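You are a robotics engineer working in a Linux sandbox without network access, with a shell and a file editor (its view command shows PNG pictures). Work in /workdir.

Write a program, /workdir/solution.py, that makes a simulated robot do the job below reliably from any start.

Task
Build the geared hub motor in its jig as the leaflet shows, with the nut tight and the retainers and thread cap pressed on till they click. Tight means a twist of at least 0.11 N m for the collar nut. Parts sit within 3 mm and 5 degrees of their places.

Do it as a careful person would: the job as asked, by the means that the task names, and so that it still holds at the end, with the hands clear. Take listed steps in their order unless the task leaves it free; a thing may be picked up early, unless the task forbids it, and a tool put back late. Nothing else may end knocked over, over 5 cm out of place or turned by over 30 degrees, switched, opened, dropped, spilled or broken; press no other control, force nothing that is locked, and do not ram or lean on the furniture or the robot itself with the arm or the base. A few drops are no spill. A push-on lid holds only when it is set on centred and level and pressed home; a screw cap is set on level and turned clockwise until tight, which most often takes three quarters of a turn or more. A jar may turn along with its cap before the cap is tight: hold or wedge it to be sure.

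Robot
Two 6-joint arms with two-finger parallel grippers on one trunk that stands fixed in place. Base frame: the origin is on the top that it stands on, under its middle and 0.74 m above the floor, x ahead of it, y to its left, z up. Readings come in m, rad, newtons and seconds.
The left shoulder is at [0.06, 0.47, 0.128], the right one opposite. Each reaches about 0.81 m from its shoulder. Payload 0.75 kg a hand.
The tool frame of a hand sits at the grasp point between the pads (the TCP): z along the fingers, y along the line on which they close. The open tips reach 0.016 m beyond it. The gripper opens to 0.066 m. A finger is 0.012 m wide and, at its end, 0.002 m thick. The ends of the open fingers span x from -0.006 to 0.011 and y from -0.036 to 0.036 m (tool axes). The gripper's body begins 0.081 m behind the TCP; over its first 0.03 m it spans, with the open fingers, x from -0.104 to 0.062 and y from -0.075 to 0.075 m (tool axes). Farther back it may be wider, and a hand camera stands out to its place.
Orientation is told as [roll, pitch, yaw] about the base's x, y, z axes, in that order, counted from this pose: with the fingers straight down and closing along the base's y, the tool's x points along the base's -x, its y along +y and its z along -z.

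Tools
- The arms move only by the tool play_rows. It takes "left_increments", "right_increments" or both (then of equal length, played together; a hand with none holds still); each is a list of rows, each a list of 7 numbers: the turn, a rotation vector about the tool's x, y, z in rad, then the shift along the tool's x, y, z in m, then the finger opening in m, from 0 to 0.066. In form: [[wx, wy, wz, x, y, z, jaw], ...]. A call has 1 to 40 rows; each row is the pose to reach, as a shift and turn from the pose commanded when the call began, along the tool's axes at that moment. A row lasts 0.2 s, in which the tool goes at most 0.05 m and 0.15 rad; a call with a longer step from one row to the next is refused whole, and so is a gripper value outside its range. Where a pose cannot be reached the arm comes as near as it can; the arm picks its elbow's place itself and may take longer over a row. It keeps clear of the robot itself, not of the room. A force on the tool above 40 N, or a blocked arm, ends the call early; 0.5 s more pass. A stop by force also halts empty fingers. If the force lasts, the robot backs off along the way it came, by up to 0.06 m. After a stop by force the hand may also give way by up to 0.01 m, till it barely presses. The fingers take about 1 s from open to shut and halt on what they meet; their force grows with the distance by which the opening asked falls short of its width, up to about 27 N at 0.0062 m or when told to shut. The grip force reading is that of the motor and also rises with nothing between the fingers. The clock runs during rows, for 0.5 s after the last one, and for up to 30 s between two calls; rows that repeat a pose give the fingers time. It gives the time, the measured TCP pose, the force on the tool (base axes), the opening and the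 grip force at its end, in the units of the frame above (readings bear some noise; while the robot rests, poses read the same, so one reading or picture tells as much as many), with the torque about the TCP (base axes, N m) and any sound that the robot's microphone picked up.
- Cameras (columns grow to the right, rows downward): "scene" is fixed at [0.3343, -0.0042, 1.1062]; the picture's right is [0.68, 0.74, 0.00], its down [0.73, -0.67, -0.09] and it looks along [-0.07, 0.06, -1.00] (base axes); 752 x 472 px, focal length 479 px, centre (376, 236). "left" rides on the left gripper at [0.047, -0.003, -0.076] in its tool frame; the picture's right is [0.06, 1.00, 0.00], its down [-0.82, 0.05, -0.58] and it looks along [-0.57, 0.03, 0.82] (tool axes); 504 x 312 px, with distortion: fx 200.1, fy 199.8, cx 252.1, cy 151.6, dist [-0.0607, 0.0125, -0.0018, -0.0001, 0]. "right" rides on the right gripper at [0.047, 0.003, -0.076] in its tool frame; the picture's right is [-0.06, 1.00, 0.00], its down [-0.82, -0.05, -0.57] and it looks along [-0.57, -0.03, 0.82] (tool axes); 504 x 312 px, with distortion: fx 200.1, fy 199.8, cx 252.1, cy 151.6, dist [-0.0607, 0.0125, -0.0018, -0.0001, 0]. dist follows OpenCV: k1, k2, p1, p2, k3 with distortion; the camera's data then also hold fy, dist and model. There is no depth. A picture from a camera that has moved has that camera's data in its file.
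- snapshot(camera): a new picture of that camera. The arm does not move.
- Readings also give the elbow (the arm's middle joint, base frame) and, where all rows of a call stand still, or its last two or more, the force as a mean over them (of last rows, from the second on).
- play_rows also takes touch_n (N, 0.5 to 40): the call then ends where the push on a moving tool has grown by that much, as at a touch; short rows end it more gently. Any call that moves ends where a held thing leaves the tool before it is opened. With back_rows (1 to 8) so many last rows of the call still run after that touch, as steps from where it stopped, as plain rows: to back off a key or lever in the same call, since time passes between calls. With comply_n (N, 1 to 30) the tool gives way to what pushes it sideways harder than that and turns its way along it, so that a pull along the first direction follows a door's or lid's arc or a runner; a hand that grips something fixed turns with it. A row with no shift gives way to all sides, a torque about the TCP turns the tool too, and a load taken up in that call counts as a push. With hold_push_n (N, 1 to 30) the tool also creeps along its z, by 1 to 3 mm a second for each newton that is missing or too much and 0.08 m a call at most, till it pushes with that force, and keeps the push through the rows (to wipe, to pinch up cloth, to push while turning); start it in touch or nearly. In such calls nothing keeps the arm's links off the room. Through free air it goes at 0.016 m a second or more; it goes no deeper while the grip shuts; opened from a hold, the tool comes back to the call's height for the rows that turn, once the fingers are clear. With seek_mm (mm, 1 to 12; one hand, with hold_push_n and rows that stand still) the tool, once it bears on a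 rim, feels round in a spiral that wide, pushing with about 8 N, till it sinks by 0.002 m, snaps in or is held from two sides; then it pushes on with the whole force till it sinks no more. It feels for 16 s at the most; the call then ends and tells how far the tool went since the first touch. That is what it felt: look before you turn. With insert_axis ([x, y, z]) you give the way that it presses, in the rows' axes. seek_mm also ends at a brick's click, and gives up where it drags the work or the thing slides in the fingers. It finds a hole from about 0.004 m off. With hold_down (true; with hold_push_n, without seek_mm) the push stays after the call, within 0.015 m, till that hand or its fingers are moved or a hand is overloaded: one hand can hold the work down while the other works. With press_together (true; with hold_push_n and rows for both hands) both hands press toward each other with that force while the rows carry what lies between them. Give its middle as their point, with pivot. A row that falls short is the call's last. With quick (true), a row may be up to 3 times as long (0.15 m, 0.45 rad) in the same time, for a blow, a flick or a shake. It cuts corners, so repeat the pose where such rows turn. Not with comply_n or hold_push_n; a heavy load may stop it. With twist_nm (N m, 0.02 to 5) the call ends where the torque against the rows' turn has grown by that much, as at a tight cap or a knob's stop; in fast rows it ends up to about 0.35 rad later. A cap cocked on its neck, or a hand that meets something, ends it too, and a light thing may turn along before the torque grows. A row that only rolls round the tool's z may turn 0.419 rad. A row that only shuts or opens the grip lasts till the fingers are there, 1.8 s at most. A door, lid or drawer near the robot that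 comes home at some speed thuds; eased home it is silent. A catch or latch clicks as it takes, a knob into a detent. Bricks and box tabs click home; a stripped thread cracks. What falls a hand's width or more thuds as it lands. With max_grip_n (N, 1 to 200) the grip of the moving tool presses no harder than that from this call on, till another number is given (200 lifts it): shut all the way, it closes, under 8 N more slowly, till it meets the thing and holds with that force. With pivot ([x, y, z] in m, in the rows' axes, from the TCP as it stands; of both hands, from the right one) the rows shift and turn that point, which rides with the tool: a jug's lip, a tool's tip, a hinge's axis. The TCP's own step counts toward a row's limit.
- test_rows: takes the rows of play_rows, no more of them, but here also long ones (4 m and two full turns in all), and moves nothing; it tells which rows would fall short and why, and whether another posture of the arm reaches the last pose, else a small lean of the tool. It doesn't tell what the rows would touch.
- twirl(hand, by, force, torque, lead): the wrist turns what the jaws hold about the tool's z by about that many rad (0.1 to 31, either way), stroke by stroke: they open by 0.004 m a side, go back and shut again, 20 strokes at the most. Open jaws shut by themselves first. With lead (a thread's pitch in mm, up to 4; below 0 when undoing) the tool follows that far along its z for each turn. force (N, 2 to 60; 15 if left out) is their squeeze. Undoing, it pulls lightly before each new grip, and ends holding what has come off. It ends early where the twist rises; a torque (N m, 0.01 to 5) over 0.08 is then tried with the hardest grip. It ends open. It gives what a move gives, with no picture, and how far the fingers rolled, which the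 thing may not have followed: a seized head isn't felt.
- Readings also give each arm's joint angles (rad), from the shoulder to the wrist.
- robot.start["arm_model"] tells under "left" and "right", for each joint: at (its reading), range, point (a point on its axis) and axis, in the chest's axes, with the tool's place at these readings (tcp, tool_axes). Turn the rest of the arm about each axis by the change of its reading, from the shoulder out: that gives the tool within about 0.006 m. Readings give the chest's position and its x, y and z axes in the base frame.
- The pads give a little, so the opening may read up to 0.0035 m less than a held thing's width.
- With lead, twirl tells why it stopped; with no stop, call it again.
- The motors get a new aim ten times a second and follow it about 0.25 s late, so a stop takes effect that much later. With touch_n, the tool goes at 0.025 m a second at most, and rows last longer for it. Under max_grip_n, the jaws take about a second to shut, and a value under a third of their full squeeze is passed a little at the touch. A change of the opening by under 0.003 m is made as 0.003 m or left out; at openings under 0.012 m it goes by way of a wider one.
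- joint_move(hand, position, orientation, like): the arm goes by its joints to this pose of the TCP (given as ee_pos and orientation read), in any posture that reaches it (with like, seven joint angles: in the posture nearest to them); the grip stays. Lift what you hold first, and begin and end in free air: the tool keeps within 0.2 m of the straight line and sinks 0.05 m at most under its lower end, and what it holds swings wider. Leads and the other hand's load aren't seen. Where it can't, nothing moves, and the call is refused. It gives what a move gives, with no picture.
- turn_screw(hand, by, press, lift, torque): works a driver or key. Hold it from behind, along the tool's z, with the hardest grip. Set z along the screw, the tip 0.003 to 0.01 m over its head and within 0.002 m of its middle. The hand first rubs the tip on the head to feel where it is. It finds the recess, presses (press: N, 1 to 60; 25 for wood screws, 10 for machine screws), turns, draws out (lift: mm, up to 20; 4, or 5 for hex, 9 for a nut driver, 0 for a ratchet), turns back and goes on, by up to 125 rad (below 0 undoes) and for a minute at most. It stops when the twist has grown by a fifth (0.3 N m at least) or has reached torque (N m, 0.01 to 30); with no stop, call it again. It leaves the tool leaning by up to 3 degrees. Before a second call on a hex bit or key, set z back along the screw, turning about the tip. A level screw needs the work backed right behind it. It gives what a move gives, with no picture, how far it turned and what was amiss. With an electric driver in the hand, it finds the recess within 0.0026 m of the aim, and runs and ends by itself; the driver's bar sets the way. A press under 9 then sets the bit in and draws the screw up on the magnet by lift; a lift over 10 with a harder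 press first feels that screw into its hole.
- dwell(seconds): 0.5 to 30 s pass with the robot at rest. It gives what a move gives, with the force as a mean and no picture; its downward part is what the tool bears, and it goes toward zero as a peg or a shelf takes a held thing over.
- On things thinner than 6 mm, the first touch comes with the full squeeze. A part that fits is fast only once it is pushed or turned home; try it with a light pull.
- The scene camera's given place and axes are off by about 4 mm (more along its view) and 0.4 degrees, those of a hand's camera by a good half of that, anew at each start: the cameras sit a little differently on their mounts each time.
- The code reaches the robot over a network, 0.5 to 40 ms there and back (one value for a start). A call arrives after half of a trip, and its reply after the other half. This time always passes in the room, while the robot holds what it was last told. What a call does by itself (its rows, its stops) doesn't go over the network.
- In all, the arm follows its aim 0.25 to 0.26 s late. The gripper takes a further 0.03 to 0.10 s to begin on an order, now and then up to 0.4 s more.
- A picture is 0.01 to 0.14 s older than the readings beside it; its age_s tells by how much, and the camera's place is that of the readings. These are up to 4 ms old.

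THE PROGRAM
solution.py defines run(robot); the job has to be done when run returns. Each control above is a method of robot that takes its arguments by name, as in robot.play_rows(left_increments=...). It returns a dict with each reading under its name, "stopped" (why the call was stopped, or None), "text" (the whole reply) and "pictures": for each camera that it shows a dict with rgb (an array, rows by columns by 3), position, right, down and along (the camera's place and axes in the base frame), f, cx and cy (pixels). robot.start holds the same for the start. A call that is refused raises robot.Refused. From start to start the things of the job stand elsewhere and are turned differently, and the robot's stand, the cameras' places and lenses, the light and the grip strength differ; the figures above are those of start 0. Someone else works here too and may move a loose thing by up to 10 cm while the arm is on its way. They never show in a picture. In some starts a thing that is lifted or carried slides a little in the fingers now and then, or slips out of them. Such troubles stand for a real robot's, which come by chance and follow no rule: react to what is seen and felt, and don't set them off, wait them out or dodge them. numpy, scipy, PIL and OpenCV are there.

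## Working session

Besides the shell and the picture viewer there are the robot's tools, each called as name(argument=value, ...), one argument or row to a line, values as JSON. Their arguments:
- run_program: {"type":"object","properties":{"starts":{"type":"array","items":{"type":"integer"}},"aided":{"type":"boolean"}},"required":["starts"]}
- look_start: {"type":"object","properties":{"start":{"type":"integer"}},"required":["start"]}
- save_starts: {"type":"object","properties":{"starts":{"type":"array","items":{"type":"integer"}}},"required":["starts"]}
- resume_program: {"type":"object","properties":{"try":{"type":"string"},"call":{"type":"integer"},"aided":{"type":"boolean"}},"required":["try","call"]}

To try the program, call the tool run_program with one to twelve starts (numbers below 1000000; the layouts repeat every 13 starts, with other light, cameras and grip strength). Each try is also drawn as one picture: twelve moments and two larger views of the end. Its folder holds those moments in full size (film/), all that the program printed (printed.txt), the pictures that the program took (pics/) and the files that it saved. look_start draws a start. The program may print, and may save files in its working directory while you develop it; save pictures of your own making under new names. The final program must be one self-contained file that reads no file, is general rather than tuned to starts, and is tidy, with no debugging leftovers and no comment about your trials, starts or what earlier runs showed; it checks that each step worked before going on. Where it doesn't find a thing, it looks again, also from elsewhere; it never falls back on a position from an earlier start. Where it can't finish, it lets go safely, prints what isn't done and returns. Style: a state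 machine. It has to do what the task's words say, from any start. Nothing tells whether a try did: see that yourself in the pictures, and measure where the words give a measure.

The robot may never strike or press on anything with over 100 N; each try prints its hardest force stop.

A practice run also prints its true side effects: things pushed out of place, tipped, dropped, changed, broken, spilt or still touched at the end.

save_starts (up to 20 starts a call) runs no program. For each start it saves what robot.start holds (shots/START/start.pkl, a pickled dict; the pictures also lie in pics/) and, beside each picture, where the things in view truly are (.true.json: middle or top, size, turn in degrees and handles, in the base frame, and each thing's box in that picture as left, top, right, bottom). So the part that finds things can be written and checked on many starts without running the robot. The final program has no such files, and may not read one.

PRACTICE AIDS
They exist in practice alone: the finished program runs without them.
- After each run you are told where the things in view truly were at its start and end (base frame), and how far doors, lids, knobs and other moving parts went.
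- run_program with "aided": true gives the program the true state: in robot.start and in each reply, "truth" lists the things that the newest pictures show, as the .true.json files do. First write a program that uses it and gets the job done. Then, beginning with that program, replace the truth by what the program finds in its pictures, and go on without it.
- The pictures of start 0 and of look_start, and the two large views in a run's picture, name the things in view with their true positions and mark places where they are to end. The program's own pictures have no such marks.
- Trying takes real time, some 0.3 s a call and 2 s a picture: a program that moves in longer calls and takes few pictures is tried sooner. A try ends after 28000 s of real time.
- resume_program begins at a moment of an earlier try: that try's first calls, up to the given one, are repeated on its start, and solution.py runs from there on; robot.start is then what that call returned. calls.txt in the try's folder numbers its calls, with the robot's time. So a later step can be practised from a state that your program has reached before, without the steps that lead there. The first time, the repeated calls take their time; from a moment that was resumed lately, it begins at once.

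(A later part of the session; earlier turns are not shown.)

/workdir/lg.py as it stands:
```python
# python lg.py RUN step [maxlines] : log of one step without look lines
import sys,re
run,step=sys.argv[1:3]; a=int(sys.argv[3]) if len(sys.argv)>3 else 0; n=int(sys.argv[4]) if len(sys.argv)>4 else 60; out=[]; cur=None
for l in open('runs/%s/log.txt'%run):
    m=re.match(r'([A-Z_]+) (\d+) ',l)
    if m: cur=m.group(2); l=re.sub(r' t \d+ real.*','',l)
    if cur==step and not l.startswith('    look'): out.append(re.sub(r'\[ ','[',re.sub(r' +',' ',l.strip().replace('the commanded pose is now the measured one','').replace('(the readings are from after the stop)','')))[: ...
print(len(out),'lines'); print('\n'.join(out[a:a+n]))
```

```bash
cd /workdir && cat src/80_plan.py && cat devlib.py exp/trace.py | head -150
```

```text
# ---------------------------------------------------------------- choosing an arm and a grip

TURNS = np.arange(0, 360, 15)
HOVER = 12 * MM
NUT_AXIS = np.array([1.0, -0.4, 16]) * MM
RIGHTINGS = np.array([(40, 20), (30, 30), (40, 30), (42, 40), (40, 95), (42, 110)])     # the hand's lean and the part's tilt
SPOTS = level_grid((0.14, -0.38), (0.35, 0.39), 0.04, 0.0).reshape(-1, 3)


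@dataclass
class Seat:
    """Where a step takes a part: a frame that rides on its base, with z along the way in."""
    step: Step
    base: Part
    place: Pose

    @property
    def pose(self):
        return self.base.pose @ self.place

    def at(self, z):
        """The frame on the seat's axis at a height."""
        return self.pose @ Pose(UP * (z - self.pose.p[2]))

    def miss(self, point):
        """How far a point lies from the seat's axis."""
        return np.linalg.norm(self.pose.local(point)[:2])


@dataclass
class Plan:
    """A way to take a part to a seat: the pose in the hand of the frame that meets the seat, and its turn on the seat.

    That frame is the part's own, unless the part is let go at a slant.
    """
    merit: float
    arm: Arm
    part: Part
    hold: Pose
    slant: Pose
    seat: Seat
    spin: float

    @property
    def held(self):
        """The part's pose in the hand."""
        return self.hold @ self.slant

    @held.setter
    def held(self, pose):
        self.hold = pose @ self.slant.inverse()

    @property
    def grasp(self):
        return self.part.stand @ self.held.inverse()

    def hand(self, z, twist=0.0):
        """The hand's pose that has the part's underside at a height on the seat's axis."""
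        return self.seat.at(z) @ upright((0, 0, 0), self.spin + twist) @ self.hold.inverse()


def opening(kind):
    return min(OPEN, (GRIPS[kind].width + GRIPS[kind].spare) * MM)


def holds_of(part):
    """The holds and slants to try for a part, each with a cost: by lean, and by side if it is gripped by its wall.

    A small part that has toppled is turned only so far that it drops onto its underside or, from its top, onto its side.
    """
    grip, shape = GRIPS[part.kind], part.shape
    height = max(grip.height * MM, 2 * MM if part.status is Status.ASTRAY else 1.2 * MM - part.pose.p[2])
    for lean, side in itertools.product(grip.leans, (1, -1) if grip.offset else (1,)):
        ahead = (shape.height - height) / 2 * np.tan(lean * DEG) if grip.offset else 0
        tips = np.array([ahead, side * grip.offset * MM, height + TIP[0] * abs(np.sin(lean * DEG))])
        hand = hand_at(tips, attitude(0, lean * DEG, -side * grip.roll * DEG))
        yield hand.inverse(), Pose(), 0.015 * abs(lean - grip.leans[0])
    for (lean, tilt), side in itertools.product(RIGHTINGS * DEG if part.toppled and shape.radius < SMALL else [], (1, -1)):
        middle = UP * (shape.radius * np.sin(tilt) + shape.height / 2 * abs(np.cos(tilt)))
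        hand = hand_at(middle, attitude(0, side * lean), TIP - UP * 3 * MM)
        yield hand.inverse(), Pose(middle, turn([0, side * tilt, 0])) @ Pose(-UP * shape.height / 2), tilt


def merit_of(arm, poses, posts, width, weight=0.0, slack=1.0):
    """How well an arm can take its hand through poses: room for the hand, and an easy posture. Minus infinity if it cannot."""
    if not all(arm.spans(pose, slack) for pose in poses):
        return -np.inf
    cloud = hand_balls(width)
    margin = 1.2 * MM + 0.045 * np.linalg.norm(cloud[:, [0, 2]] - TIP[[0, 2]], axis=1)
    rooms = np.full(len(cloud), 2.0)
    for pose in poses[::-1]:
        rooms = np.minimum(rooms, gaps(cloud, pose, posts) / margin)
        if rooms.min() < 0.7 * slack:
            return -np.inf
    postures = [arm.posture(pose, posts, slack, weight) for pose in (poses[0], poses[-1])]
    foot = arm.foot_gap(poses[-1])
    if any(q is None for q in postures) or foot < -0.008:
        return -np.inf
    q = postures[0]
    stretch = np.linalg.norm(poses[0].apply(WRIST) - arm.shoulder)
    strain = (0.1 * abs(q[5]) + 0.25 * abs(q[3]) + 0.6 * max(0.9 - q[4], 0)
              + 80 * max(FOOT_GAP - foot, 0) + 15 * max(stretch - 0.57, 0) + 0.8 * max(arm.burden(q, weight) - 8.5, 0))
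    return 0.7 * (rooms.min() + rooms[cloud[:, 2] < 0.009].min()) - strain


class Planner:
    """Chooses arms, grips and turns from what the cell knows."""

    def __init__(self, cell):
        self.cell = cell
        self.barred, self.slack = [], 1.0

    def merits(self, arm, hold, frames, posts, width, every=15, **limits):
        """For each turn of a held part about its axis, the merit of taking it through some frames."""
        merits = np.full(len(TURNS), -np.inf)
        for n in np.flatnonzero(TURNS % every == 0):
            poses = [frame @ upright((0, 0, 0), TURNS[n] * DEG) @ hold.inverse() for frame in frames]
            merits[n] = merit_of(arm, poses, posts, width, **limits)
            merits[n] -= sum(strides(poses[-1], pose, 0.03, 35 * DEG) < 1 for pose in self.barred)
        return merits

    def seats(self, step):
        """The free seats of a step."""
        base = self.cell.having(step.base, Status.FITTED)[-1]
        if step.base == "carrier":
            filled = [part.pose.p for part in self.cell.having(step.kind, Status.FITTED)]
            frames = [pin for pin in base.pins() if all(np.linalg.norm((pin.p - point)[:2]) > 0.02 for point in filled)]
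        elif step.kind == "axle":
            frames = [upright(base.pose.p, yaw_of(self.cell.having("jig")[0].pose))]
        elif step.kind == "carrier":
            gears = np.mean([gear.pose.p for gear in self.cell.having("gear")], 0)
            arm = min(self.cell.arms.values(), key=lambda arm: np.linalg.norm(arm.shoulder - gears))
            frames = [base.pose @ upright((0, 0, 0), arm.bearing(base.pose.p) + np.pi - yaw_of(base.pose))]
        else:
            frames = [base.pose]
        return [Seat(step, base, base.pose.inverse() @ frame @ Pose(UP * (step.seat * MM - frame.p[2]))) for frame in frames]

    def lift(self, part):
        """How far a part has to rise to be free."""
        on_axle = any(np.linalg.norm(axle.pose.local(part.pose.p)[:2]) < 0.01 for axle in self.cell.having("axle", Status.FITTED))
        return max(GRIPS[part.kind].lift * MM, on_axle * (AXLE_TOP * MM + HOVER - part.pose.p[2]))

    def takes(self, arm, hold, part):
        grip, posts = GRIPS[part.kind], np.array([*self.cell.posts(part), *part.pin_posts()])
        frames = [raised(part.stand, self.lift(part)), part.stand]
        return self.merits(arm, hold, frames, posts, opening(part.kind), grip.facets, weight=grip.weight, slack=self.slack)

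    def puts(self, arm, hold, seat, slack=1.0):
        kind, frames = seat.step.kind, [seat.at(z) for z in np.linspace(seat.step.entry * MM + HOVER, seat.step.let_go * MM, 3)]
        return self.merits(arm, hold, frames, self.cell.posts(), opening(kind), weight=GRIPS[kind].weight, slack=slack)

    def plans(self, parts, seats):
        """The best plan, if there is one, for each pair of a part and a seat."""
        best, keyed = {}, (TURNS[:, None] - TURNS) % GRIPS[parts[0].kind].period == 0
        for arm, (hold, slant, cost) in itertools.product(self.cell.arms.values(), holds_of(parts[0])):
            takes = [self.takes(arm, hold @ slant, part) for part in parts]
            if np.max(takes) == -np.inf:
                continue
            puts = [self.puts(arm, hold, seat) for seat in seats]
            for (i, take), (j, put) in itertools.product(enumerate(takes), enumerate(puts)):
                merits = np.where(keyed, np.minimum(take[:, None], put) + 0.3 * (take[:, None] + put) - cost, -np.inf)
                a, b = TURNS[list(np.unravel_index(merits.argmax(), merits.shape))] * DEG
                if merits.max() > (best[i, j].merit if (i, j) in best else -np.inf):
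                    back = upright((0, 0, 0), -a)
                    best[i, j] = Plan(merits.max(), arm, parts[i], hold @ back, back.inverse() @ slant @ back, seats[j], b - a)
        return best

    def direct(self, step):
        """The plan for a step. Where there are several parts and seats, the hardest pair of their best matching goes first."""
        parts, seats = self.cell.having(step.kind, Status.LOOSE), self.seats(step)
        best = self.plans(parts, seats)
        places = np.arange(max(len(parts), len(seats))) % len(seats)
        matchings = [sorted((best[pair] for pair in enumerate(order) if pair in best), key=lambda plan: plan.merit)
                     for order in itertools.permutations(places)]
        chosen = max(matchings, key=lambda plans: (len(plans), sum(-np.exp(-plan.merit) for plan in plans)))
        return chosen[0] if chosen else None

    def detour(self, step, part, held=None):
        """A plan that sets a part down where it can be taken to its seat from: at its home, or on a free spot."""
        jig, posts = self.cell.having("jig")[0], self.cell.posts(part)
        room = gaps_aside(*SPOTS[:, :2].T, posts).min(0) - part.shape.radius
        spots = sorted(SPOTS[room > 0.02], key=lambda spot: np.linalg.norm(spot - part.pose.p) + np.linalg.norm(spot - jig.pose.p))
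        spots = [part.home] * bool(part.home) + [Pose(spot) for spot in spots if part.kind != "axle"]
        for spot, drop in itertools.product(spots, (0, 4, 8) if held else (0,)):
            z = spot.p[2] / MM
            seat = Seat(Step(part.kind, "bench", PEG_TOP if z > 1 else z + drop, z + drop, z + drop + 3, z), jig, jig.pose.inverse() @ spot)
            if held:
                plan = Plan(0, held.arm, part, held.hold, held.slant, seat, 0.0)
                plan = plan if self.turn_anew(plan) else None
            else:
                plan = self.plans([part], [seat]).get((0, 0))
            if plan and self.plans([Part(part.kind, spot)], self.seats(step)):
                return plan
        return None

    def turn_anew(self, plan):
        """Choose the held part's turn on its seat again, for the hold that it now has."""
        merits = self.puts(plan.arm, plan.hold @ upright((0, 0, 0), -plan.spin), plan.seat, 0.4)
        merits = np.where(TURNS % GRIPS[plan.part.kind].period == 0, merits + 0.5 * (TURNS == 0), -np.inf)
        plan.spin += TURNS[merits.argmax()] * DEG
        return merits.max() > -np.inf

    def prod(self, part, floor, clear):
        """An arm, and the part's top in its hand as the fingertips press on it: upright, with one of them on its high side."""
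        grip, options = GRIPS[part.kind], []
        frames = [Pose(at_height(part.top, z)) for z in (clear, (clear + floor) / 2, floor)]
        posts = np.array([row for row in self.cell.posts(part) if row[2] > floor + 1 * MM or np.linalg.norm(row[:2] - part.top[:2]) > 0.07])
        slope = part.pose.R[:, 2] / DEG
        for arm, lean in itertools.product(self.cell.arms.values(), (0, 10, -10, 20, -20, 30)):
            hold = hand_at(np.array([0, grip.offset * MM, 0]), attitude(0, lean * DEG), TIP + [TIP[0] * np.sign(lean), 0, 0]).inverse()
            for angle, merit in zip(TURNS, self.merits(arm, hold, frames, posts, grip.prod * MM)):
                turned = hold @ upright((0, 0, 0), -angle * DEG)
                cost = 0.12 * abs(lean) + 0.2 * abs(slope @ heading(angle * DEG))
                options.append((merit - cost - 0.05 * strides(arm.pose, frames[0] @ turned.inverse(), 0.05, 1), arm, turned))
        merit, arm, hold = max(options, key=lambda option: option[0])
        if merit == -np.inf:
            raise Setback(f"no arm can press on the {part.kind}")
        self.barred.append(frames[-1] @ hold.inverse())
        return arm, hold

    def wrench(self, nut):
        """The arm that can best stand upright over the nut."""
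        def merit(arm):
            poses = [hand_at(nut.top + UP * rise, attitude(arm.bearing(nut.top)), NUT_AXIS) for rise in (0.015, -0.008)]
            return merit_of(arm, poses, self.cell.posts(nut), opening("nut"))

        arm = max(self.cell.arms.values(), key=merit)
        if merit(arm) == -np.inf:
            raise Setback("no arm can stand upright over the nut")
        return arm


# ---- development only
import pickle, time, sys, os
np.set_printoptions(precision=2, suppress=True, linewidth=200)
_LOG = open('log.txt', 'w')
def log(*a): print(*a, file=_LOG, flush=True)
class Spy:
    def __init__(s, robot): s.r = robot; s.start = robot.start; s.n = 0; s.Refused = robot.Refused; s.rec = []
    def __getattr__(s, name):
        def f(**k):
            o = getattr(s.r, name)(**k); s.n += 1
            s.rec.append((name, k, {a: b for a, b in o.items() if a != 'pictures'}))
            return o
        return f
class _P(pickle.Pickler):
    def persistent_id(s, o): return 'robot' if isinstance(o, Spy) else None
    def reducer_override(s, o):
        if isinstance(o, View): o.blurred = None
        if isinstance(o, type) and globals().get(o.__name__) is o and o.__module__ == Pose.__module__: return (eval, (o.__name__,))
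        return NotImplemented
def dump(path, obj):
    with open(path, 'wb') as f: _P(f).dump(obj)
def undump(path, spy=None):
    class U(pickle.Unpickler):
        def persistent_load(s, i): return spy
        def find_class(s, m, n):
            if n == 'eval': return lambda k: globals()[k]
            return super().find_class(m, n)
    return U(open(path, 'rb')).load()
def overlay(v, shape, pose, size=330, pad=1.2, extra=(), centre=None, r=None):
    c = pose.apply([0, 0, shape.height / 2]) if centre is None else centre; u = v.pixels(c)
    r = (r or np.hypot(shape.radius, shape.height / 2)) * 200 / v.pose.local(c)[2] * pad
    g = np.stack(np.meshgrid(np.linspace(r, -r, size), np.linspace(r, -r, size)), -1) + u
    im = sample(v.rgb, g, cv2.INTER_CUBIC)[..., ::-1].copy()
    for (sh, P), col in zip([(shape, pose)] + list(extra), [(255, 0, 255), (255, 255, 0), (0, 128, 255)]):
        o = sh.outline(v, P)
        if len(o.points):
            for p in v.pixels(P.apply(o.points)): cv2.circle(im, tuple(np.int32(np.clip((r - (p - u)) / 2 / r * (size - 1), -999, 999) * 16)), 16, col, -1, cv2.LINE_AA, 4)
    return im


# ---- development harness: logging, tiles, checkpoints
NAMES={'drive cover':'drive cover','sealed bearing':'bearing','long axle':'axle','planet carrier':'carrier','planet gear':'gear','rotor bell':'bell','small stator':'stator','hub shell':'shell','top cover':'top cover','dust seal':'seal','brass spacer':'spacer','thick washer':'washer','gear retainer':'retainer','collar nut':'nut','thread cap':'cap'}
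class T: quiet=False; moves=[]; B=None; map=None; shots={}; events=[]; t0=time.time(); fits=[]; last=None
def to_map(p):
    if T.map is None: return np.array(p,float)
    return T.map.apply(p)
def truth_of(view,kind,near):
    c=[t for t in getattr(view,'truth',None) or [] if NAMES.get(t['name'])==kind]
    if not c: return None
    return min(c,key=lambda t:np.linalg.norm(to_map(t['centre'])-near))
_snap=Arm.snapshot
def snapshot(self):
    v=_snap(self); v.truth=self.robot.rec[-1][2].get('truth'); v.n=self.robot.n; T.last=v; return v
Arm.snapshot=snapshot
_locate=BenchMap.locate
def locate(self,view):
    before=view.pose; r=_locate(self,view)
    log('    look',view.hand,'#%d'%view.n,'n%d'%r[0],'jump',view.pose.minus(before)[:3]*1000,'left',view.pose.minus(self.models[view.hand].true_camera(view.q))[:3]*1000); return r
BenchMap.locate=locate
_outline_of=Cell.outline_of
def outline_of(self,*parts):
    f=_outline_of(self,*parts); f.kind=parts[0].kind; return f
Cell.outline_of=outline_of
_best=best_fit
def best_fit(views,outline_of,guesses,loose,tries=600):
    fit=_best(views,outline_of,guesses,loose,tries); B=T.B
    if B.state in (State.SURVEY,State.SEARCH) or not views or T.quiet: return fit
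    return noted(fit,views,outline_of,guesses,tries)
def noted(fit,views,outline_of,guesses,tries):
    B=T.B
    kind=getattr(outline_of,'kind',None) or B.part.kind
    sh=SHAPES[kind]; c=fit.pose.apply(UP*sh.height/2); t=truth_of(views[-1],kind,c); g=min(guesses,key=lambda g:np.linalg.norm(fit.pose.minus(g)*[1,1,1,.01,.01,.01])); d=fit.pose.minus(g)
    log('    fit',kind,'s%.2f'%fit.support,'n%d'%fit.count,'at',np.round(fit.pose.p*1000,1),'d',np.round(d[:3]*1000,1),np.round(d[3:]/DEG,1),'tilt %.1f'%(tilt_of(fit.pose)/DEG),'' if t is None else 'ERR %s tilt %s'%(np.round((c-to_map(t['centre']))*1000,1),t['tilt']))
    T.fits.append(dict(step=B.done,state=B.state.name,kind=kind,pose=fit.pose,guess=g,support=fit.support,views=[v.n for v in views],truth=t and dict(t,centre=to_map(t['centre'])),tries=tries,hand=views[0].pose@B.cell.arms[views[0].hand].model.fingers))
    for v in views:
        if v.n not in T.shots:
            w=slim(v); w.rgb=cv2.imencode('.png',v.rgb,[cv2.IMWRITE_PNG_COMPRESSION,1])[1]; w.covered=cv2.imencode('.png',v.covered)[1]; w.stains=w.looks=None; T.shots[v.n]=w
    return fit
_ff=Cell.fit_fallen
def fit_fallen(self,part,views):
    T.quiet=True
    try: fit=_ff(self,part,views)
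    finally: T.quiet=False
    return noted(fit,views,self.outline_of(part),[part.pose],0) if views else fit
Cell.fit_fallen=fit_fallen
_play=Arm.play
def play(self,aims,**k):
    n=len(self.sounds); q0,a0=self.q,self.aim
    try: _play(self,aims,**k)
    finally:
        B=T.B; txt=''
        T.moves.append(dict(n=self.robot.n,hand=self.hand,q0=q0,a0=a0,aims=np.array(aims[-12:]),q=self.q,F=self.force,T=self.torque,state=B.state.name,step=B.done,held=len(self.load)>0,slack=self.slack.state.copy(),by=sys._getframe(1).f_code.co_name+'/'+sys._getframe(2).f_code.co_name))
        if B.plan is not None and B.plan.arm is self and B.state.name in ('GRASP','ALIGN','INSERT','RELEASE','PRESS','TIGHTEN','RECOVER'):
            if B.part.status is Status.HELD: h=B.carried(); txt='part %s tilt %.1f'%(np.round(B.plan.seat.pose.local(h.p)*[1e3,1e3,0]+[0,0,h.p[2]*1e3],1),tilt_of(B.plan.seat.pose.inverse()@h)/DEG)
            else: p=self.pose.apply(TIP); txt='tip %s'%np.round((p-at_height(B.part.pose.p,0))*1e3,1)
            log('      %d'%self.robot.n,txt,'F',self.force,'T %.2f'%self.torque[2],'w %.1f'%(self.width*1e3),self.sounds[n:] or '')
        elif self.sounds[n:]: log('      heard',self.sounds[n:])
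Arm.play=play
def short(e):
    e=str(e)
    for k,v in (('passed its limit','FORCE'),('left the tool','SLIP'),('blocked','BLOCK'),('fell short','SHORT'),('no free way','NOWAY')):
        if k in e: return v
    return e[-22:].replace(' ','_')
def wrapped(name):
    f=getattr(Builder,name)
    def g(self):
        if name=='choose' and self.visits[State.CHOOSE]==1: checkpoint(self); save_shots()
        log(name.upper(),self.done,STEPS[min(self.done,len(STEPS)-1)].kind,'call',self.robot.n,'t %.0f'%self.robot.rec[-1][2].get('time_s',0) if self.robot.rec else '','real %.0f'%(time.time()-T.t0))
        if name=='search' and self.visits[State.SEARCH]<3: checkpoint(self,'s%d'%self.visits[State.SEARCH])
        try: r=f(self)
        except (Setback,self.robot.Refused) as e:
            log('  SETBACK',e); T.events.extend(['%d%s:%s'%(self.done,name[:4],short(e))]*(str(e)!='dropped')); raise
        if name=='survey': after_survey(self)
        if name=='choose' and r is State.REACH:
            p=self.plan; a=p.arm.stance(p.grasp); b=p.arm.stance(p.hand(p.seat.pose.p[2])); log('  plan',p.arm.hand,'to',p.seat.step.base,'m%.1f'%p.merit,'at',np.round(p.part.pose.p*1e3),'lean %.0f twist %.0f -> %.0f'%(a[5]/DEG,a[3]/DEG,b[3]/DEG))
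        if r is State.SEARCH and name!='choose' or (name=='insert' and r is not State.RELEASE) or name in('search','set_aside','inspect') or (name=='press' and self.visits[State.PRESS]>1) or (name=='reach' and r is State.CHOOSE) or (name=='check' and r is State.CHECK): T.events.append('%d%s'%(self.done,name[:4]))
        if name=='check' and r is State.CHOOSE and self.plan is not None: T.events.append('%dASTRAY'%self.done); log('  ASTRAY')
        if name=='choose' and r is State.REACH and self.plan.seat.step.base=='bench': T.events.append('%ddetour'%self.done)
        if name in('search','inspect'): log('  missing',self.cell.missing(),'leads',[(p.status.name[0],np.round(p.middle*1e3)) for p in self.leads],'truth',[(t['name'],t['centre'],t['tilt']) for t in (T.last.truth or []) if NAMES.get(t['name'])==self.step.kind])
        return r
    setattr(Builder,name,g)
for _s in State:
    if _s is not State.FINISH: wrapped(_s.name.lower())
def after_survey(B):
    tr={}
    for name,k,o in B.robot.rec:
        for t in o.get('truth') or []: tr[t['name'],round(t['centre'][0],2),round(t['centre'][1],2)]=t
    log('  parts',[(p.kind,*np.round(p.pose.p[:2]*1e3).astype(int).tolist()) for p in B.cell.parts],'missing',B.cell.missing())
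    pairs=[(t['centre'][:2],p.pose.p[:2]) for t in tr.values() for p in B.cell.having(NAMES.get(t['name'])) if np.linalg.norm(p.pose.p[:2]-t['centre'][:2])<.018 and p.kind not in('axle','shell')]
    if len(pairs)>4:
        a,b=np.array(pairs).transpose(1,0,2); ca,cb=a.mean(0),b.mean(0); a0,b0=a-ca,b-cb; ang=np.arctan2((a0[:,0]*b0[:,1]-a0[:,1]*b0[:,0]).sum(),(a0*b0).sum()); R=turn(UP*ang); sc=np.linalg.norm(b0)/np.linalg.norm(a0); R[:2]*=sc
        T.map=Pose(np.r_[cb,0]-R@np.r_[ca,0],R); log('  map',T.map.p*1e3,ang/DEG,'scale %.4f'%sc,'rms',np.std(T.map.apply(np.c_[a,0*a[:,0]])[:,:2]-b)*1e3)
def slim(v):
    v=copy.copy(v); v.blurred=None; return v
def checkpoint(B,tag=''):
    full=B.cell.bench.views; B.cell.bench.views=[slim(v) for v in full]
    for v in B.cell.bench.views: v.rgb=v.covered=None; v.looks=v.looks.astype(np.float32)
    dump('ck%02d%s.pkl'%(B.done,tag),(B,B.robot.n,T.map)); B.cell.bench.views=full
def save_shots():
    dump('fits.pkl',(T.fits,T.shots)); dump('moves.pkl',T.moves)
RESUME=None; UNTIL=99; EXPERIMENT=None
def run(robot):
    robot=Spy(robot)
    try:
        if RESUME:
            B,robot.n,T.map=undump(RESUME,robot); B.begin_step()
            for a in B.cell.arms.values(): assert np.abs(np.array(robot.start[a.hand+'_ee_pos'])-a.read.p).max()<.004,'replay diverged'
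        else: B=Builder(robot)
```

```bash
cd /workdir && python lg.py 063_start76 9 | head -120; ls runs | tail -30
```

```text
218 lines
CHOOSE 9 retainer call 455
plan right to carrier m4.3 at [345. 1. 0.] lean 20 twist 1 -> 4
REACH 9 retainer call 455
fit retainer s0.92 n78 at [344.3 1.1 0. ] d [-0.2 -0.3 0. ] [0. 0. 0.] tilt 0.0 ERR [144.2 -1.6 -85.5] tilt 0
GRASP 9 retainer call 459
460 tip [-0.9 -0. 15. ] F [-2.6 -2.6 0.5] T 0.02 w 28.0
461 tip [0.4 0.3 3.9] F [-0.2 -0.1 1.5] T -0.01 w 28.0
462 tip [1.1 -0.9 2.1] F [-0.4 0.5 0.4] T 0.02 w 12.8
fit retainer s0.84 n43 at [345.6 0.8 0. ] d [1.3 -0.3 0. ] [0. 0. 0.] tilt 0.0 ERR [145.5 -1.9 -85.5] tilt 0
464 tip [0.5 -0.7 42.2] F [0.1 1. -3. ] T 0.02 w 12.8
CARRY 9 retainer call 464
fit retainer s0.98 n43 at [346.2 0.5 40.6] d [-0.1 -0.1 0. ] [-0.9 0.4 0. ] tilt 1.3 ERR [146.1 -2.1 -44.9] tilt 0
fit retainer s0.64 n44 at [347.3 2.3 38.6] d [1. 1.7 2.1] [4.2 -2.5 -0. ] tilt 4.6 ERR [147. -0.6 -46.9] tilt 0
ALIGN 9 retainer call 467
fit retainer s0.98 n43 at [166.2 -37.9 104.1] d [-0. -0.1 0.1] [-0. -0.1 -0. ] tilt 0.3 ERR [-33.9 -40.6 18.6] tilt 0
fit retainer s0.51 n43 at [166.6 -35.8 102.1] d [0.4 2. 2.2] [4.6 -0.8 -0. ] tilt 5.0 ERR [-33.6 -38.8 16.6] tilt 0
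469 part [-0.1 -0.6 95.2] tilt 0.1 F [0.6 -0.6 1.4] T 0.03 w 12.8
INSERT 9 retainer call 469
470 part [-0.5 -0.3 93.8] tilt 0.1 F [-0.3 1.2 1.7] T 0.02 w 12.8
471 part [-0.1 0.2 92.1] tilt 0.1 F [-0.1 0.6 2.5] T -0.01 w 12.8
472 part [0.3 0.3 90.9] tilt 0.1 F [-0.1 -1.4 3.8] T 0.06 w 12.8
473 part [0.5 -0.2 90.7] tilt 0.2 F [-1.1 -3.2 6.5] T 0.00 w 12.8
474 part [0.4 -0.1 90.6] tilt 0.2 F [-1.8 -2.4 6.1] T 0.01 w 12.8
475 part [0.6 -0.2 99.8] tilt 0.1 F [-0.4 0.7 -1.8] T -0.01 w 12.8
ALIGN 9 retainer call 475
fit retainer s0.91 n43 at [166. -37.3 100.1] d [-0. -0.2 0.2] [-0.1 -0.1 -0. ] tilt 0.5 ERR [-34.1 -41. 14.6] tilt 0
fit retainer s0.43 n43 at [166.4 -35.1 98. ] d [0.4 2. 2.1] [4.7 -0.8 -0. ] tilt 5.3 ERR [-33.8 -39.2 12.5] tilt 0
fit retainer s0.93 n43 at [165.8 -38.2 100.9] d [-0.2 -1.1 1. ] [-0.8 0.1 0.1] tilt 0.5 ERR [-34.3 -41.9 15.4] tilt 0
fit carrier s0.72 n202 at [172.1 -6.4 63. ] d [0.4 1.1 0. ] [0. -0. -1.2] tilt 0.5 ERR [1. 0. -0.] tilt 0
fit carrier s0.72 n202 at [172.1 -6.5 63. ] d [0.4 1.1 0. ] [0. 0. 4.7] tilt 0.5 ERR [1. 0. -0.] tilt 0
477 part [0.7 -0.9 94.2] tilt 0.1 F [0.5 0.3 1.4] T 0.04 w 12.8
478 part [0.4 -0.5 94. ] tilt 0.3 F [-0.8 0.4 0.7] T 0.01 w 12.8
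479 part [0.4 -0.5 94. ] tilt 0.3 F [-0.6 0.9 -0.2] T -0.01 w 12.8
480 part [0. -0. 93.7] tilt 0.4 F [0.2 1.3 0.7] T -0.02 w 12.8
INSERT 9 retainer call 480
481 part [-0.5 -0.7 91.9] tilt 0.1 F [0.6 2.8 1.8] T 0.02 w 12.8
482 part [-0.3 -0.4 91.6] tilt 0.4 F [-0.2 -2.6 6.5] T -0.02 w 12.8
483 part [-0.4 0.4 91. ] tilt 0.2 F [-1.3 -6.4 4.4] T 0.02 w 12.8
484 part [-0.2 0.2 90.7] tilt 0.2 F [-1.6 -3.7 5.6] T 0.01 w 12.8
485 part [-0.2 0.2 90.6] tilt 0.1 F [-1.5 -3.8 5.1] T -0.01 w 12.8
486 part [0.8 0.3 99.7] tilt 0.1 F [0.2 0.4 -2. ] T 0.02 w 12.8
ALIGN 9 retainer call 486
fit retainer s0.96 n43 at [165.1 -36.1 99.6] d [-0.1 -0.3 -0. ] [-3.2 0.6 0.1] tilt 3.0 ERR [-34.9 -39.5 14.1] tilt 0
fit retainer s0.63 n43 at [165.7 -33.8 97.6] d [0.4 1.9 2. ] [4.4 -0.9 -0.1] tilt 4.7 ERR [-34.5 -37.9 12.1] tilt 0
fit retainer s0.96 n43 at [164.9 -37.1 100.4] d [-0.3 -1.4 0.9] [-4.7 0.9 0.1] tilt 4.6 ERR [-35.1 -40.4 14.9] tilt 0
fit carrier s0.71 n210 at [172.2 -6.3 63. ] d [0.1 0.1 0. ] [0. -0. -0.2] tilt 0.5 ERR [1.1 0.2 -0. ] tilt 0
fit carrier s0.70 n210 at [172.2 -6.3 63. ] d [0.1 0.1 0. ] [-0. 0. 5.8] tilt 0.5 ERR [1.1 0.1 -0. ] tilt 0
488 part [-1.7 -0.9 94.4] tilt 0.3 F [1.5 4.7 -1. ] T -0.01 w 12.8
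489 part [-0.9 -1.3 94.6] tilt 0.4 F [1.1 2.5 0.7] T -0.04 w 12.8
INSERT 9 retainer call 489
490 part [-1. -0.3 91.8] tilt 0.2 F [-1.4 -2.7 -0.3] T 0.02 w 12.8
491 part [-0. -1.1 91.8] tilt 0.1 F [-1.1 -3.4 5.8] T -0.03 w 12.8
492 part [-0.1 -1.1 91.6] tilt 0.1 F [-0.8 -3. 5.7] T -0.02 w 12.8
493 part [-0.4 0.1 100.4] tilt 0.2 F [0.1 -0.3 -2.6] T -0.04 w 12.8
ALIGN 9 retainer call 493
fit retainer s0.92 n43 at [166.5 -36.5 100.3] d [-0. -0.3 -0. ] [-2.6 0.3 0. ] tilt 2.4 ERR [-33.6 -40. 14.8] tilt 0
fit retainer s0.72 n43 at [166.8 -34.2 98.5] d [0.3 2. 2.2] [4.9 -0.6 -0.1] tilt 5.2 ERR [-33.4 -38.2 13. ] tilt 0
fit retainer s0.92 n42 at [166.3 -37.4 101. ] d [-0.2 -1.2 0.7] [-4. 0.4 0.1] tilt 3.7 ERR [-33.7 -40.8 15.5] tilt 0
fit carrier s0.72 n227 at [172.1 -6.2 63. ] d [-0.1 0. 0. ] [-0. 0. 0.7] tilt 0.5 ERR [0.9 0.2 -0. ] tilt 0
fit carrier s0.71 n227 at [172.1 -6.3 63. ] d [-0.1 0. 0. ] [-0. 0.1 -5.3] tilt 0.5 ERR [0.9 0.2 -0. ] tilt 0
056_start58
056_start59
056_start60
056_start61
057_start48
058_start48
059_start48
060_start54
061_start62
061_start63
061_start64
061_start65
061_start66
061_start67
061_start68
061_start69
061_start70
061_start71
062_start0
062_start11
062_start3
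062_start9
063_start72
063_start73
063_start74
063_start75
063_start76
063_start77
063_start78
063_start79
```

```bash
cd /workdir && for d in runs/052_* runs/056_* runs/061_* runs/063_*; do echo -n "$(basename $d): "; grep -h EVENTS $d/log.txt | tr ' ' '\n' | grep -E "inse|set_" | tr -d "',[]" | tr '\n' ' '; echo; done
```

```text
052_start43: 
052_start44: 
052_start45: 
052_start46: 
052_start47: 
052_start48: 
052_start49: 
052_start50: 
052_start51: 
052_start52: 
056_start48: 
056_start53: 
056_start54: 
056_start55: 
056_start56: 
056_start57: 
056_start58: 
056_start59: 
056_start60: 
056_start61: 
061_start62: 
061_start63: 9inse 9inse 19inse 19inse 19inse 
061_start64: 8inse 
061_start65: 10inse 10inse 10inse 10inse 10inse 10inse 10set_ 10inse 10inse 10inse 10inse 10inse 10inse 10set_ 10inse 10inse 10inse 10inse 10inse 10inse 10set_ 10inse 10set_ 
061_start66: 
061_start67: 
061_start68: 8inse 
061_start69: 
061_start70: 
061_start71: 
063_start72: 
063_start73: 
063_start74: 
063_start75: 
063_start76: 9inse 9inse 9inse 9inse 9inse 9inse 9set_ 9inse 9inse 9inse 
063_start77: 
063_start78: 
063_start79: 
```

```bash
cd /workdir && python lg.py 063_start76 9 60 160 | grep -v "fit retainer" | cut -c1-120
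```

```text
218 lines
495 part [1.9 0.2 94.9] tilt 0.3 F [1.9 3.7 0.8] T 0.01 w 12.8
496 part [0.1 0.6 94. ] tilt 0.4 F [-0.2 2. -1.2] T -0.02 w 12.8
497 part [1.5 1.4 94.3] tilt 0.4 F [-0.1 2.2 -0.8] T -0.03 w 12.8
498 part [1. 1.1 94.3] tilt 0.4 F [1. 1.7 -0.8] T 0.01 w 12.8
INSERT 9 retainer call 498
499 part [-0. -0. 91.6] tilt 0.2 F [-0.7 0.4 1.8] T -0.02 w 12.8
500 part [-0. 0.1 91. ] tilt 0.3 F [-0.5 -4. 6. ] T -0.07 w 12.8
501 part [0.2 0.2 91. ] tilt 0.3 F [1. -3.4 5.5] T -0.01 w 12.8
502 part [0.5 0.3 90.7] tilt 0.3 F [-1.1 -5.6 6.4] T 0.03 w 12.8
503 part [0.1 1. 99.3] tilt 0.2 F [-0.6 1. -2.7] T 0.01 w 12.8
ALIGN 9 retainer call 503
fit carrier s0.69 n223 at [171.3 -6. 63. ] d [-0.8 0.2 0. ] [0. 0. 1.7] tilt 0.5 ERR [0.1 0.4 -0. ] tilt 0
fit carrier s0.69 n225 at [172.2 -6.2 63. ] d [0.1 0. 0. ] [-0. 0.1 -6. ] tilt 0.5 ERR [1. 0.2 -0. ] tilt 0
505 part [-1.1 -0.1 93.9] tilt 0.2 F [-0.7 -1.2 1.1] T -0.02 w 12.8
506 part [0.4 -1.3 93.9] tilt 0.6 F [-0.2 2.1 1. ] T 0.04 w 12.8
INSERT 9 retainer call 506
507 part [0.5 -0.1 91.7] tilt 0.3 F [-1.5 -2.6 -0.1] T -0.02 w 12.8
508 part [0.9 -1.3 91.3] tilt 0.3 F [0.3 -2.1 6.3] T 0.08 w 12.8
509 part [0.7 -1.2 91.1] tilt 0.2 F [-0.2 -2.6 5.6] T 0.00 w 12.8
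510 part [1.1 -0.6 100.4] tilt 0.2 F [0.4 -0.4 -2.1] T -0.04 w 12.8
ALIGN 9 retainer call 510
fit carrier s0.64 n242 at [171.8 -6.2 63. ] d [0.5 -0.1 0. ] [0. -0. -1.] tilt 0.5 ERR [0.6 0.3 -0. ] tilt 0
fit carrier s0.65 n242 at [171.9 -6.2 63. ] d [0.6 -0.1 0. ] [0. -0. 4.7] tilt 0.5 ERR [0.7 0.3 -0. ] tilt 0
512 part [-0.6 1.5 94.8] tilt 0.3 F [0.1 3.7 -0.6] T -0.02 w 12.8
INSERT 9 retainer call 512
513 part [-0.3 1.7 92.5] tilt 0.2 F [-0.7 -2.2 3.7] T 0.01 w 12.8
514 part [-0.3 1.3 91.7] tilt 0.2 F [-1.5 -6.5 5.6] T -0.06 w 12.8
515 part [-0.2 0.9 91.2] tilt 0.3 F [-2.4 -6.1 7.7] T -0.06 w 12.8
516 part [-0.7 0.9 91. ] tilt 0.1 F [-2.7 -4.9 7.9] T 0.00 w 12.8
517 part [-0.6 0.7 99.5] tilt 0.0 F [0.4 1.3 -2.6] T 0.01 w 12.8
SET_ASIDE 9 retainer call 517
CARRY 9 retainer call 518
ALIGN 9 retainer call 520
522 part [0.9 -0.8 7.1] tilt 0.1 F [0.9 0.6 1.3] T 0.10 w 12.8
523 part [0.4 -0.5 7.6] tilt 0.2 F [-0.3 0.1 0.2] T -0.02 w 12.8
INSERT 9 retainer call 523
524 part [-0.7 -0.5 5.5] tilt 0.2 F [0.3 0.3 1.2] T 0.10 w 12.8
525 part [-0.3 0.5 3.4] tilt 0.1 F [-4.7 -2.3 1.6] T 0.02 w 12.8
RELEASE 9 retainer call 525
526 tip [-3.3 3.3 4.9] F [1.4 0.8 -0.8] T 0.02 w 12.8
527 tip [-2.9 3.4 4.5] F [1.7 1.4 -1.3] T -0.06 w 27.8
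528 tip [-3.7 2.3 17.4] F [0.2 -0.1 -2.7] T -0.08 w 27.8
REVIEW 9 retainer call 528
fit axle s0.74 n273 at [171.3 -7.6 12. ] d [0.1 0. 0. ] [-0.5 0. 0. ] tilt 0.6 ERR [-0.7 -0.2 -0. ] tilt 0
fit carrier s0.70 n1182 at [171.7 -6.4 63. ] d [-0.2 -0.6 0. ] [0. 0. 1.5] tilt 0.2 ERR [-0.5 0.2 -0. ] tilt 0
fit carrier s0.70 n1182 at [171.7 -6.3 63. ] d [-0.2 -0.6 0. ] [-0. -0. -4.5] tilt 0.2 ERR [-0.5 0.2 -0. ] tilt 0
CHOOSE 9 retainer call 532
plan right to carrier m4.3 at [344. 2. 0.] lean 20 twist 1 -> -10
REACH 9 retainer call 532
GRASP 9 retainer call 535
536 tip [-0.5 -1.3 15.7] F [-2.8 -4. 0.8] T 0.00 w 27.8
537 tip [0.3 -0.3 4. ] F [0.5 -0.2 2.5] T 0.00 w 27.8
538 tip [0.4 -0.4 3.5] F [0. -1.1 1.7] T 0.01 w 13.0
540 tip [0.7 -0.3 43.2] F [1. 0.5 -2.8] T 0.00 w 13.0
CARRY 9 retainer call 540
ALIGN 9 retainer call 543
fit carrier s0.69 n314 at [171.6 -5.9 63. ] d [-0.1 0.5 0. ] [0. 0. 0.2] tilt 0.2 ERR [-0.6 0.7 -0. ] tilt 0
fit carrier s0.68 n314 at [171.6 -5.9 63. ] d [-0.1 0.5 0. ] [-0. -0. -5.8] tilt 0.2 ERR [-0.6 0.7 -0. ] tilt 0
545 part [0.7 -1.2 94.7] tilt 0.1 F [0.3 0.4 0.7] T -0.03 w 13.0
546 part [0.4 -0.4 94.2] tilt 0.1 F [-0.2 -0.7 0.9] T -0.02 w 13.0
INSERT 9 retainer call 546
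547 part [0.6 -0.7 92.6] tilt 0.1 F [-0.6 0.4 0.6] T 0.01 w 13.0
548 part [0.5 -0.3 91.6] tilt 0.1 F [-1.3 -2.1 5.4] T -0.04 w 13.0
549 part [0.3 -0.1 91.1] tilt 0.1 F [-0.6 -1.8 6.3] T 0.01 w 13.0
550 part [0.1 -0.2 90.6] tilt 0.1 F [-0.8 -1.6 7.5] T -0.04 w 13.0
551 part [0.2 -1.3 99. ] tilt 0.2 F [0.9 0.2 -3. ] T 0.02 w 13.0
ALIGN 9 retainer call 551
fit carrier s0.69 n311 at [171.5 -6.3 63. ] d [-0. -0.4 0. ] [0. 0. 0.6] tilt 0.2 ERR [-0.6 0.3 -0. ] tilt 0
fit carrier s0.69 n311 at [171.5 -6.3 63. ] d [-0.1 -0.4 0. ] [0. 0. -5.4] tilt 0.2 ERR [-0.6 0.3 -0. ] tilt 0
553 part [0.3 -0.4 94.9] tilt 0.1 F [2. 4.4 0. ] T -0.04 w 13.0
INSERT 9 retainer call 553
554 part [0.1 0.2 91.6] tilt 0.2 F [0.7 2.1 -0.1] T 0.01 w 13.0
555 part [0.5 0. 90.8] tilt 0.2 F [-1.8 -3.4 3.2] T 0.02 w 13.0
556 part [0.4 -0. 90.5] tilt 0.2 F [-1.6 -2.2 6.7] T -0.08 w 13.2
557 part [0.3 -0.1 90.2] tilt 0.2 F [0.2 -3. 7.1] T -0.02 w 13.0
558 part [-0.4 -0.4 99.3] tilt 0.0 F [-0.4 0.6 -2. ] T -0.01 w 13.0
ALIGN 9 retainer call 558
fit carrier s0.70 n308 at [171.3 -6.4 63. ] d [-0.3 -0.1 0. ] [-0. -0. 0.3] tilt 0.2 ERR [0.1 0.2 -0. ] tilt 0
fit carrier s0.70 n308 at [171.3 -6.4 63. ] d [-0.3 -0.1 0. ] [-0. -0. -5.7] tilt 0.2 ERR [0.1 0.2 -0. ] tilt 0
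560 part [-0.7 -3.2 93.7] tilt 0.2 F [1.3 4.2 0. ] T 0.01 w 13.0
561 part [-0.3 -1.8 93. ] tilt 0.3 F [0.6 2.2 0.1] T -0.01 w 13.0
562 part [-0.8 -3.7 94. ] tilt 0.3 F [0.6 2. 0.6] T 0.01 w 13.0
563 part [-0.7 -3. 93.6] tilt 0.2 F [1.5 2.6 -0.2] T -0.01 w 13.0
564 part [-0.7 -3. 93.6] tilt 0.2 F [1.1 2.9 -0.5] T 0.04 w 13.0
INSERT 9 retainer call 564
565 part [-0.2 -3.1 92.1] tilt 0.2 F [0.3 0.9 1.9] T 0.02 w 13.0
566 part [-0.2 -3. 91.8] tilt 0.2 F [1.2 0.5 3.3] T 0.01 w 13.0
567 part [-0.2 -3. 91.8] tilt 0.2 F [0.6 0.2 4.5] T -0.02 w 13.0
568 part [-0.1 -2. 99.9] tilt 0.2 F [0.8 0.3 -2.2] T -0.01 w 13.0
ALIGN 9 retainer call 568
fit carrier s0.66 n250 at [171.2 -6.5 63. ] d [-0.1 -0.1 0. ] [-0. -0. -0.] tilt 0.2 ERR [-0. 0.1 -0. ] tilt 0
fit carrier s0.65 n251 at [171.2 -6.5 63. ] d [-0.1 -0.1 0. ] [-0. -0. 5.9] tilt 0.2 ERR [0. 0.1 -0. ] tilt 0
570 part [1. 3. 95.3] tilt 0.2 F [0.6 -2.3 -0.5] T 0.01 w 13.0
571 part [0.3 2. 96.1] tilt 0.1 F [-0.3 -0.5 0.2] T -0.04 w 13.0
INSERT 9 retainer call 571
572 part [-0.4 2.3 93.8] tilt 0.2 F [0.9 0.8 1.3] T -0.10 w 13.0
573 part [0.4 2.2 91.3] tilt 0.1 F [0.4 -1.1 1. ] T -0.01 w 13.0
574 part [0.1 1.4 90.3] tilt 0.3 F [0.2 0.7 2.8] T -0.04 w 13.0
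575 part [-0.2 1.8 88.1] tilt 0.1 F [0.7 2.4 1.6] T -0.05 w 13.0
576 part [-0.2 2. 86.9] tilt 0.1 F [-0.1 1. 2.7] T -0.04 w 13.0
RELEASE 9 retainer call 576
577 tip [-0.7 -1.3 89.9] F [0.2 -0.7 -0.2] T 0.05 w 13.0
578 tip [-0.8 -0.8 90. ] F [0.5 0.7 0.3] T -0.04 w 28.0
579 tip [1.4 0.3 106.2] F [-0.6 0.1 -1.7] T 0.03 w 28.0
CHECK 9 retainer call 579
fit axle s0.77 n272 at [171.3 -7.7 12. ] d [-0. -0.1 0. ] [0.4 -0.3 -0. ] tilt 0.2 ERR [-0.2 0.1 -0. ] tilt 0
fit carrier s0.74 n1144 at [171.3 -6.8 63. ] d [0.4 0.1 0. ] [0. 0. -0.5] tilt 0.4 ERR [-0. 0.7 -0. ] tilt 0
fit carrier s0.74 n1144 at [171.3 -6.8 63. ] d [0.4 0.1 0. ] [0. 0. 5.5] tilt 0.4 ERR [-0. 0.7 -0. ] tilt 0
PRESS 9 retainer call 583
584 tip [18.2 2.3 165.5] F [-1.7 -4.4 -1.5] T 0.00 w 4.6
585 tip [0.9 4.6 114.4] F [0.6 2.1 0.2] T -0.01 w 4.6
587 tip [0.1 3.7 100.8] F [0.1 0.9 1. ] T -0.03 w 4.6
588 tip [0.4 4.2 101. ] F [0.7 0. 0.3] T 0.00 w 4.6
589 tip [0.5 4.1 101. ] F [0.8 0.7 1.4] T 0.01 w 4.6
590 tip [0.9 5. 97.4] F [-0.3 -0.6 6.1] T -0.05 w 4.6
591 tip [1.1 5.5 96.9] F [-0.4 -2. 8.9] T 0.00 w 4.6
592 tip [1.2 5.4 96.9] F [-0.1 0. 8.5] T -0.01 w 4.6
593 tip [1.4 5.1 96.8] F [1.2 0.3 8.9] T 0.03 w 4.6
594 tip [1.4 4.9 96.8] F [-0.2 -0.4 12.4] T 0.04 w 4.6
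595 tip [1.5 5. 96.5] F [0.2 -0.3 13.8] T 0.01 w 4.6
596 tip [1.4 4.4 95.5] F [0.4 0.1 18.2] T 0.04 w 4.6 ['snap']
597 tip [1.3 4.6 96. ] F [-0.3 -0.4 4.7] T 0.02 w 4.6
598 tip [0.7 4.2 111.1] F [-0.2 0.1 -1.7] T 0.03 w 4.6
CHECK 9 retainer call 598
fit axle s0.81 n275 at [171.3 -7.8 12. ] d [-0. -0.1 0. ] [0.1 0.1 0. ] tilt 0.0 ERR [-0. -0.1 -0. ] tilt 0
fit carrier s0.69 n1171 at [171.3 -7.2 63. ] d [-0. -0.2 0. ] [0. -0. 0.4] tilt 0.5 ERR [0.1 0.2 -0. ] tilt 0
fit carrier s0.70 n1171 at [171.3 -7.2 63. ] d [-0.1 -0.2 0. ] [-0. 0.1 -5.6] tilt 0.5 ERR [0.1 0.3 -0. ] tilt 0
```

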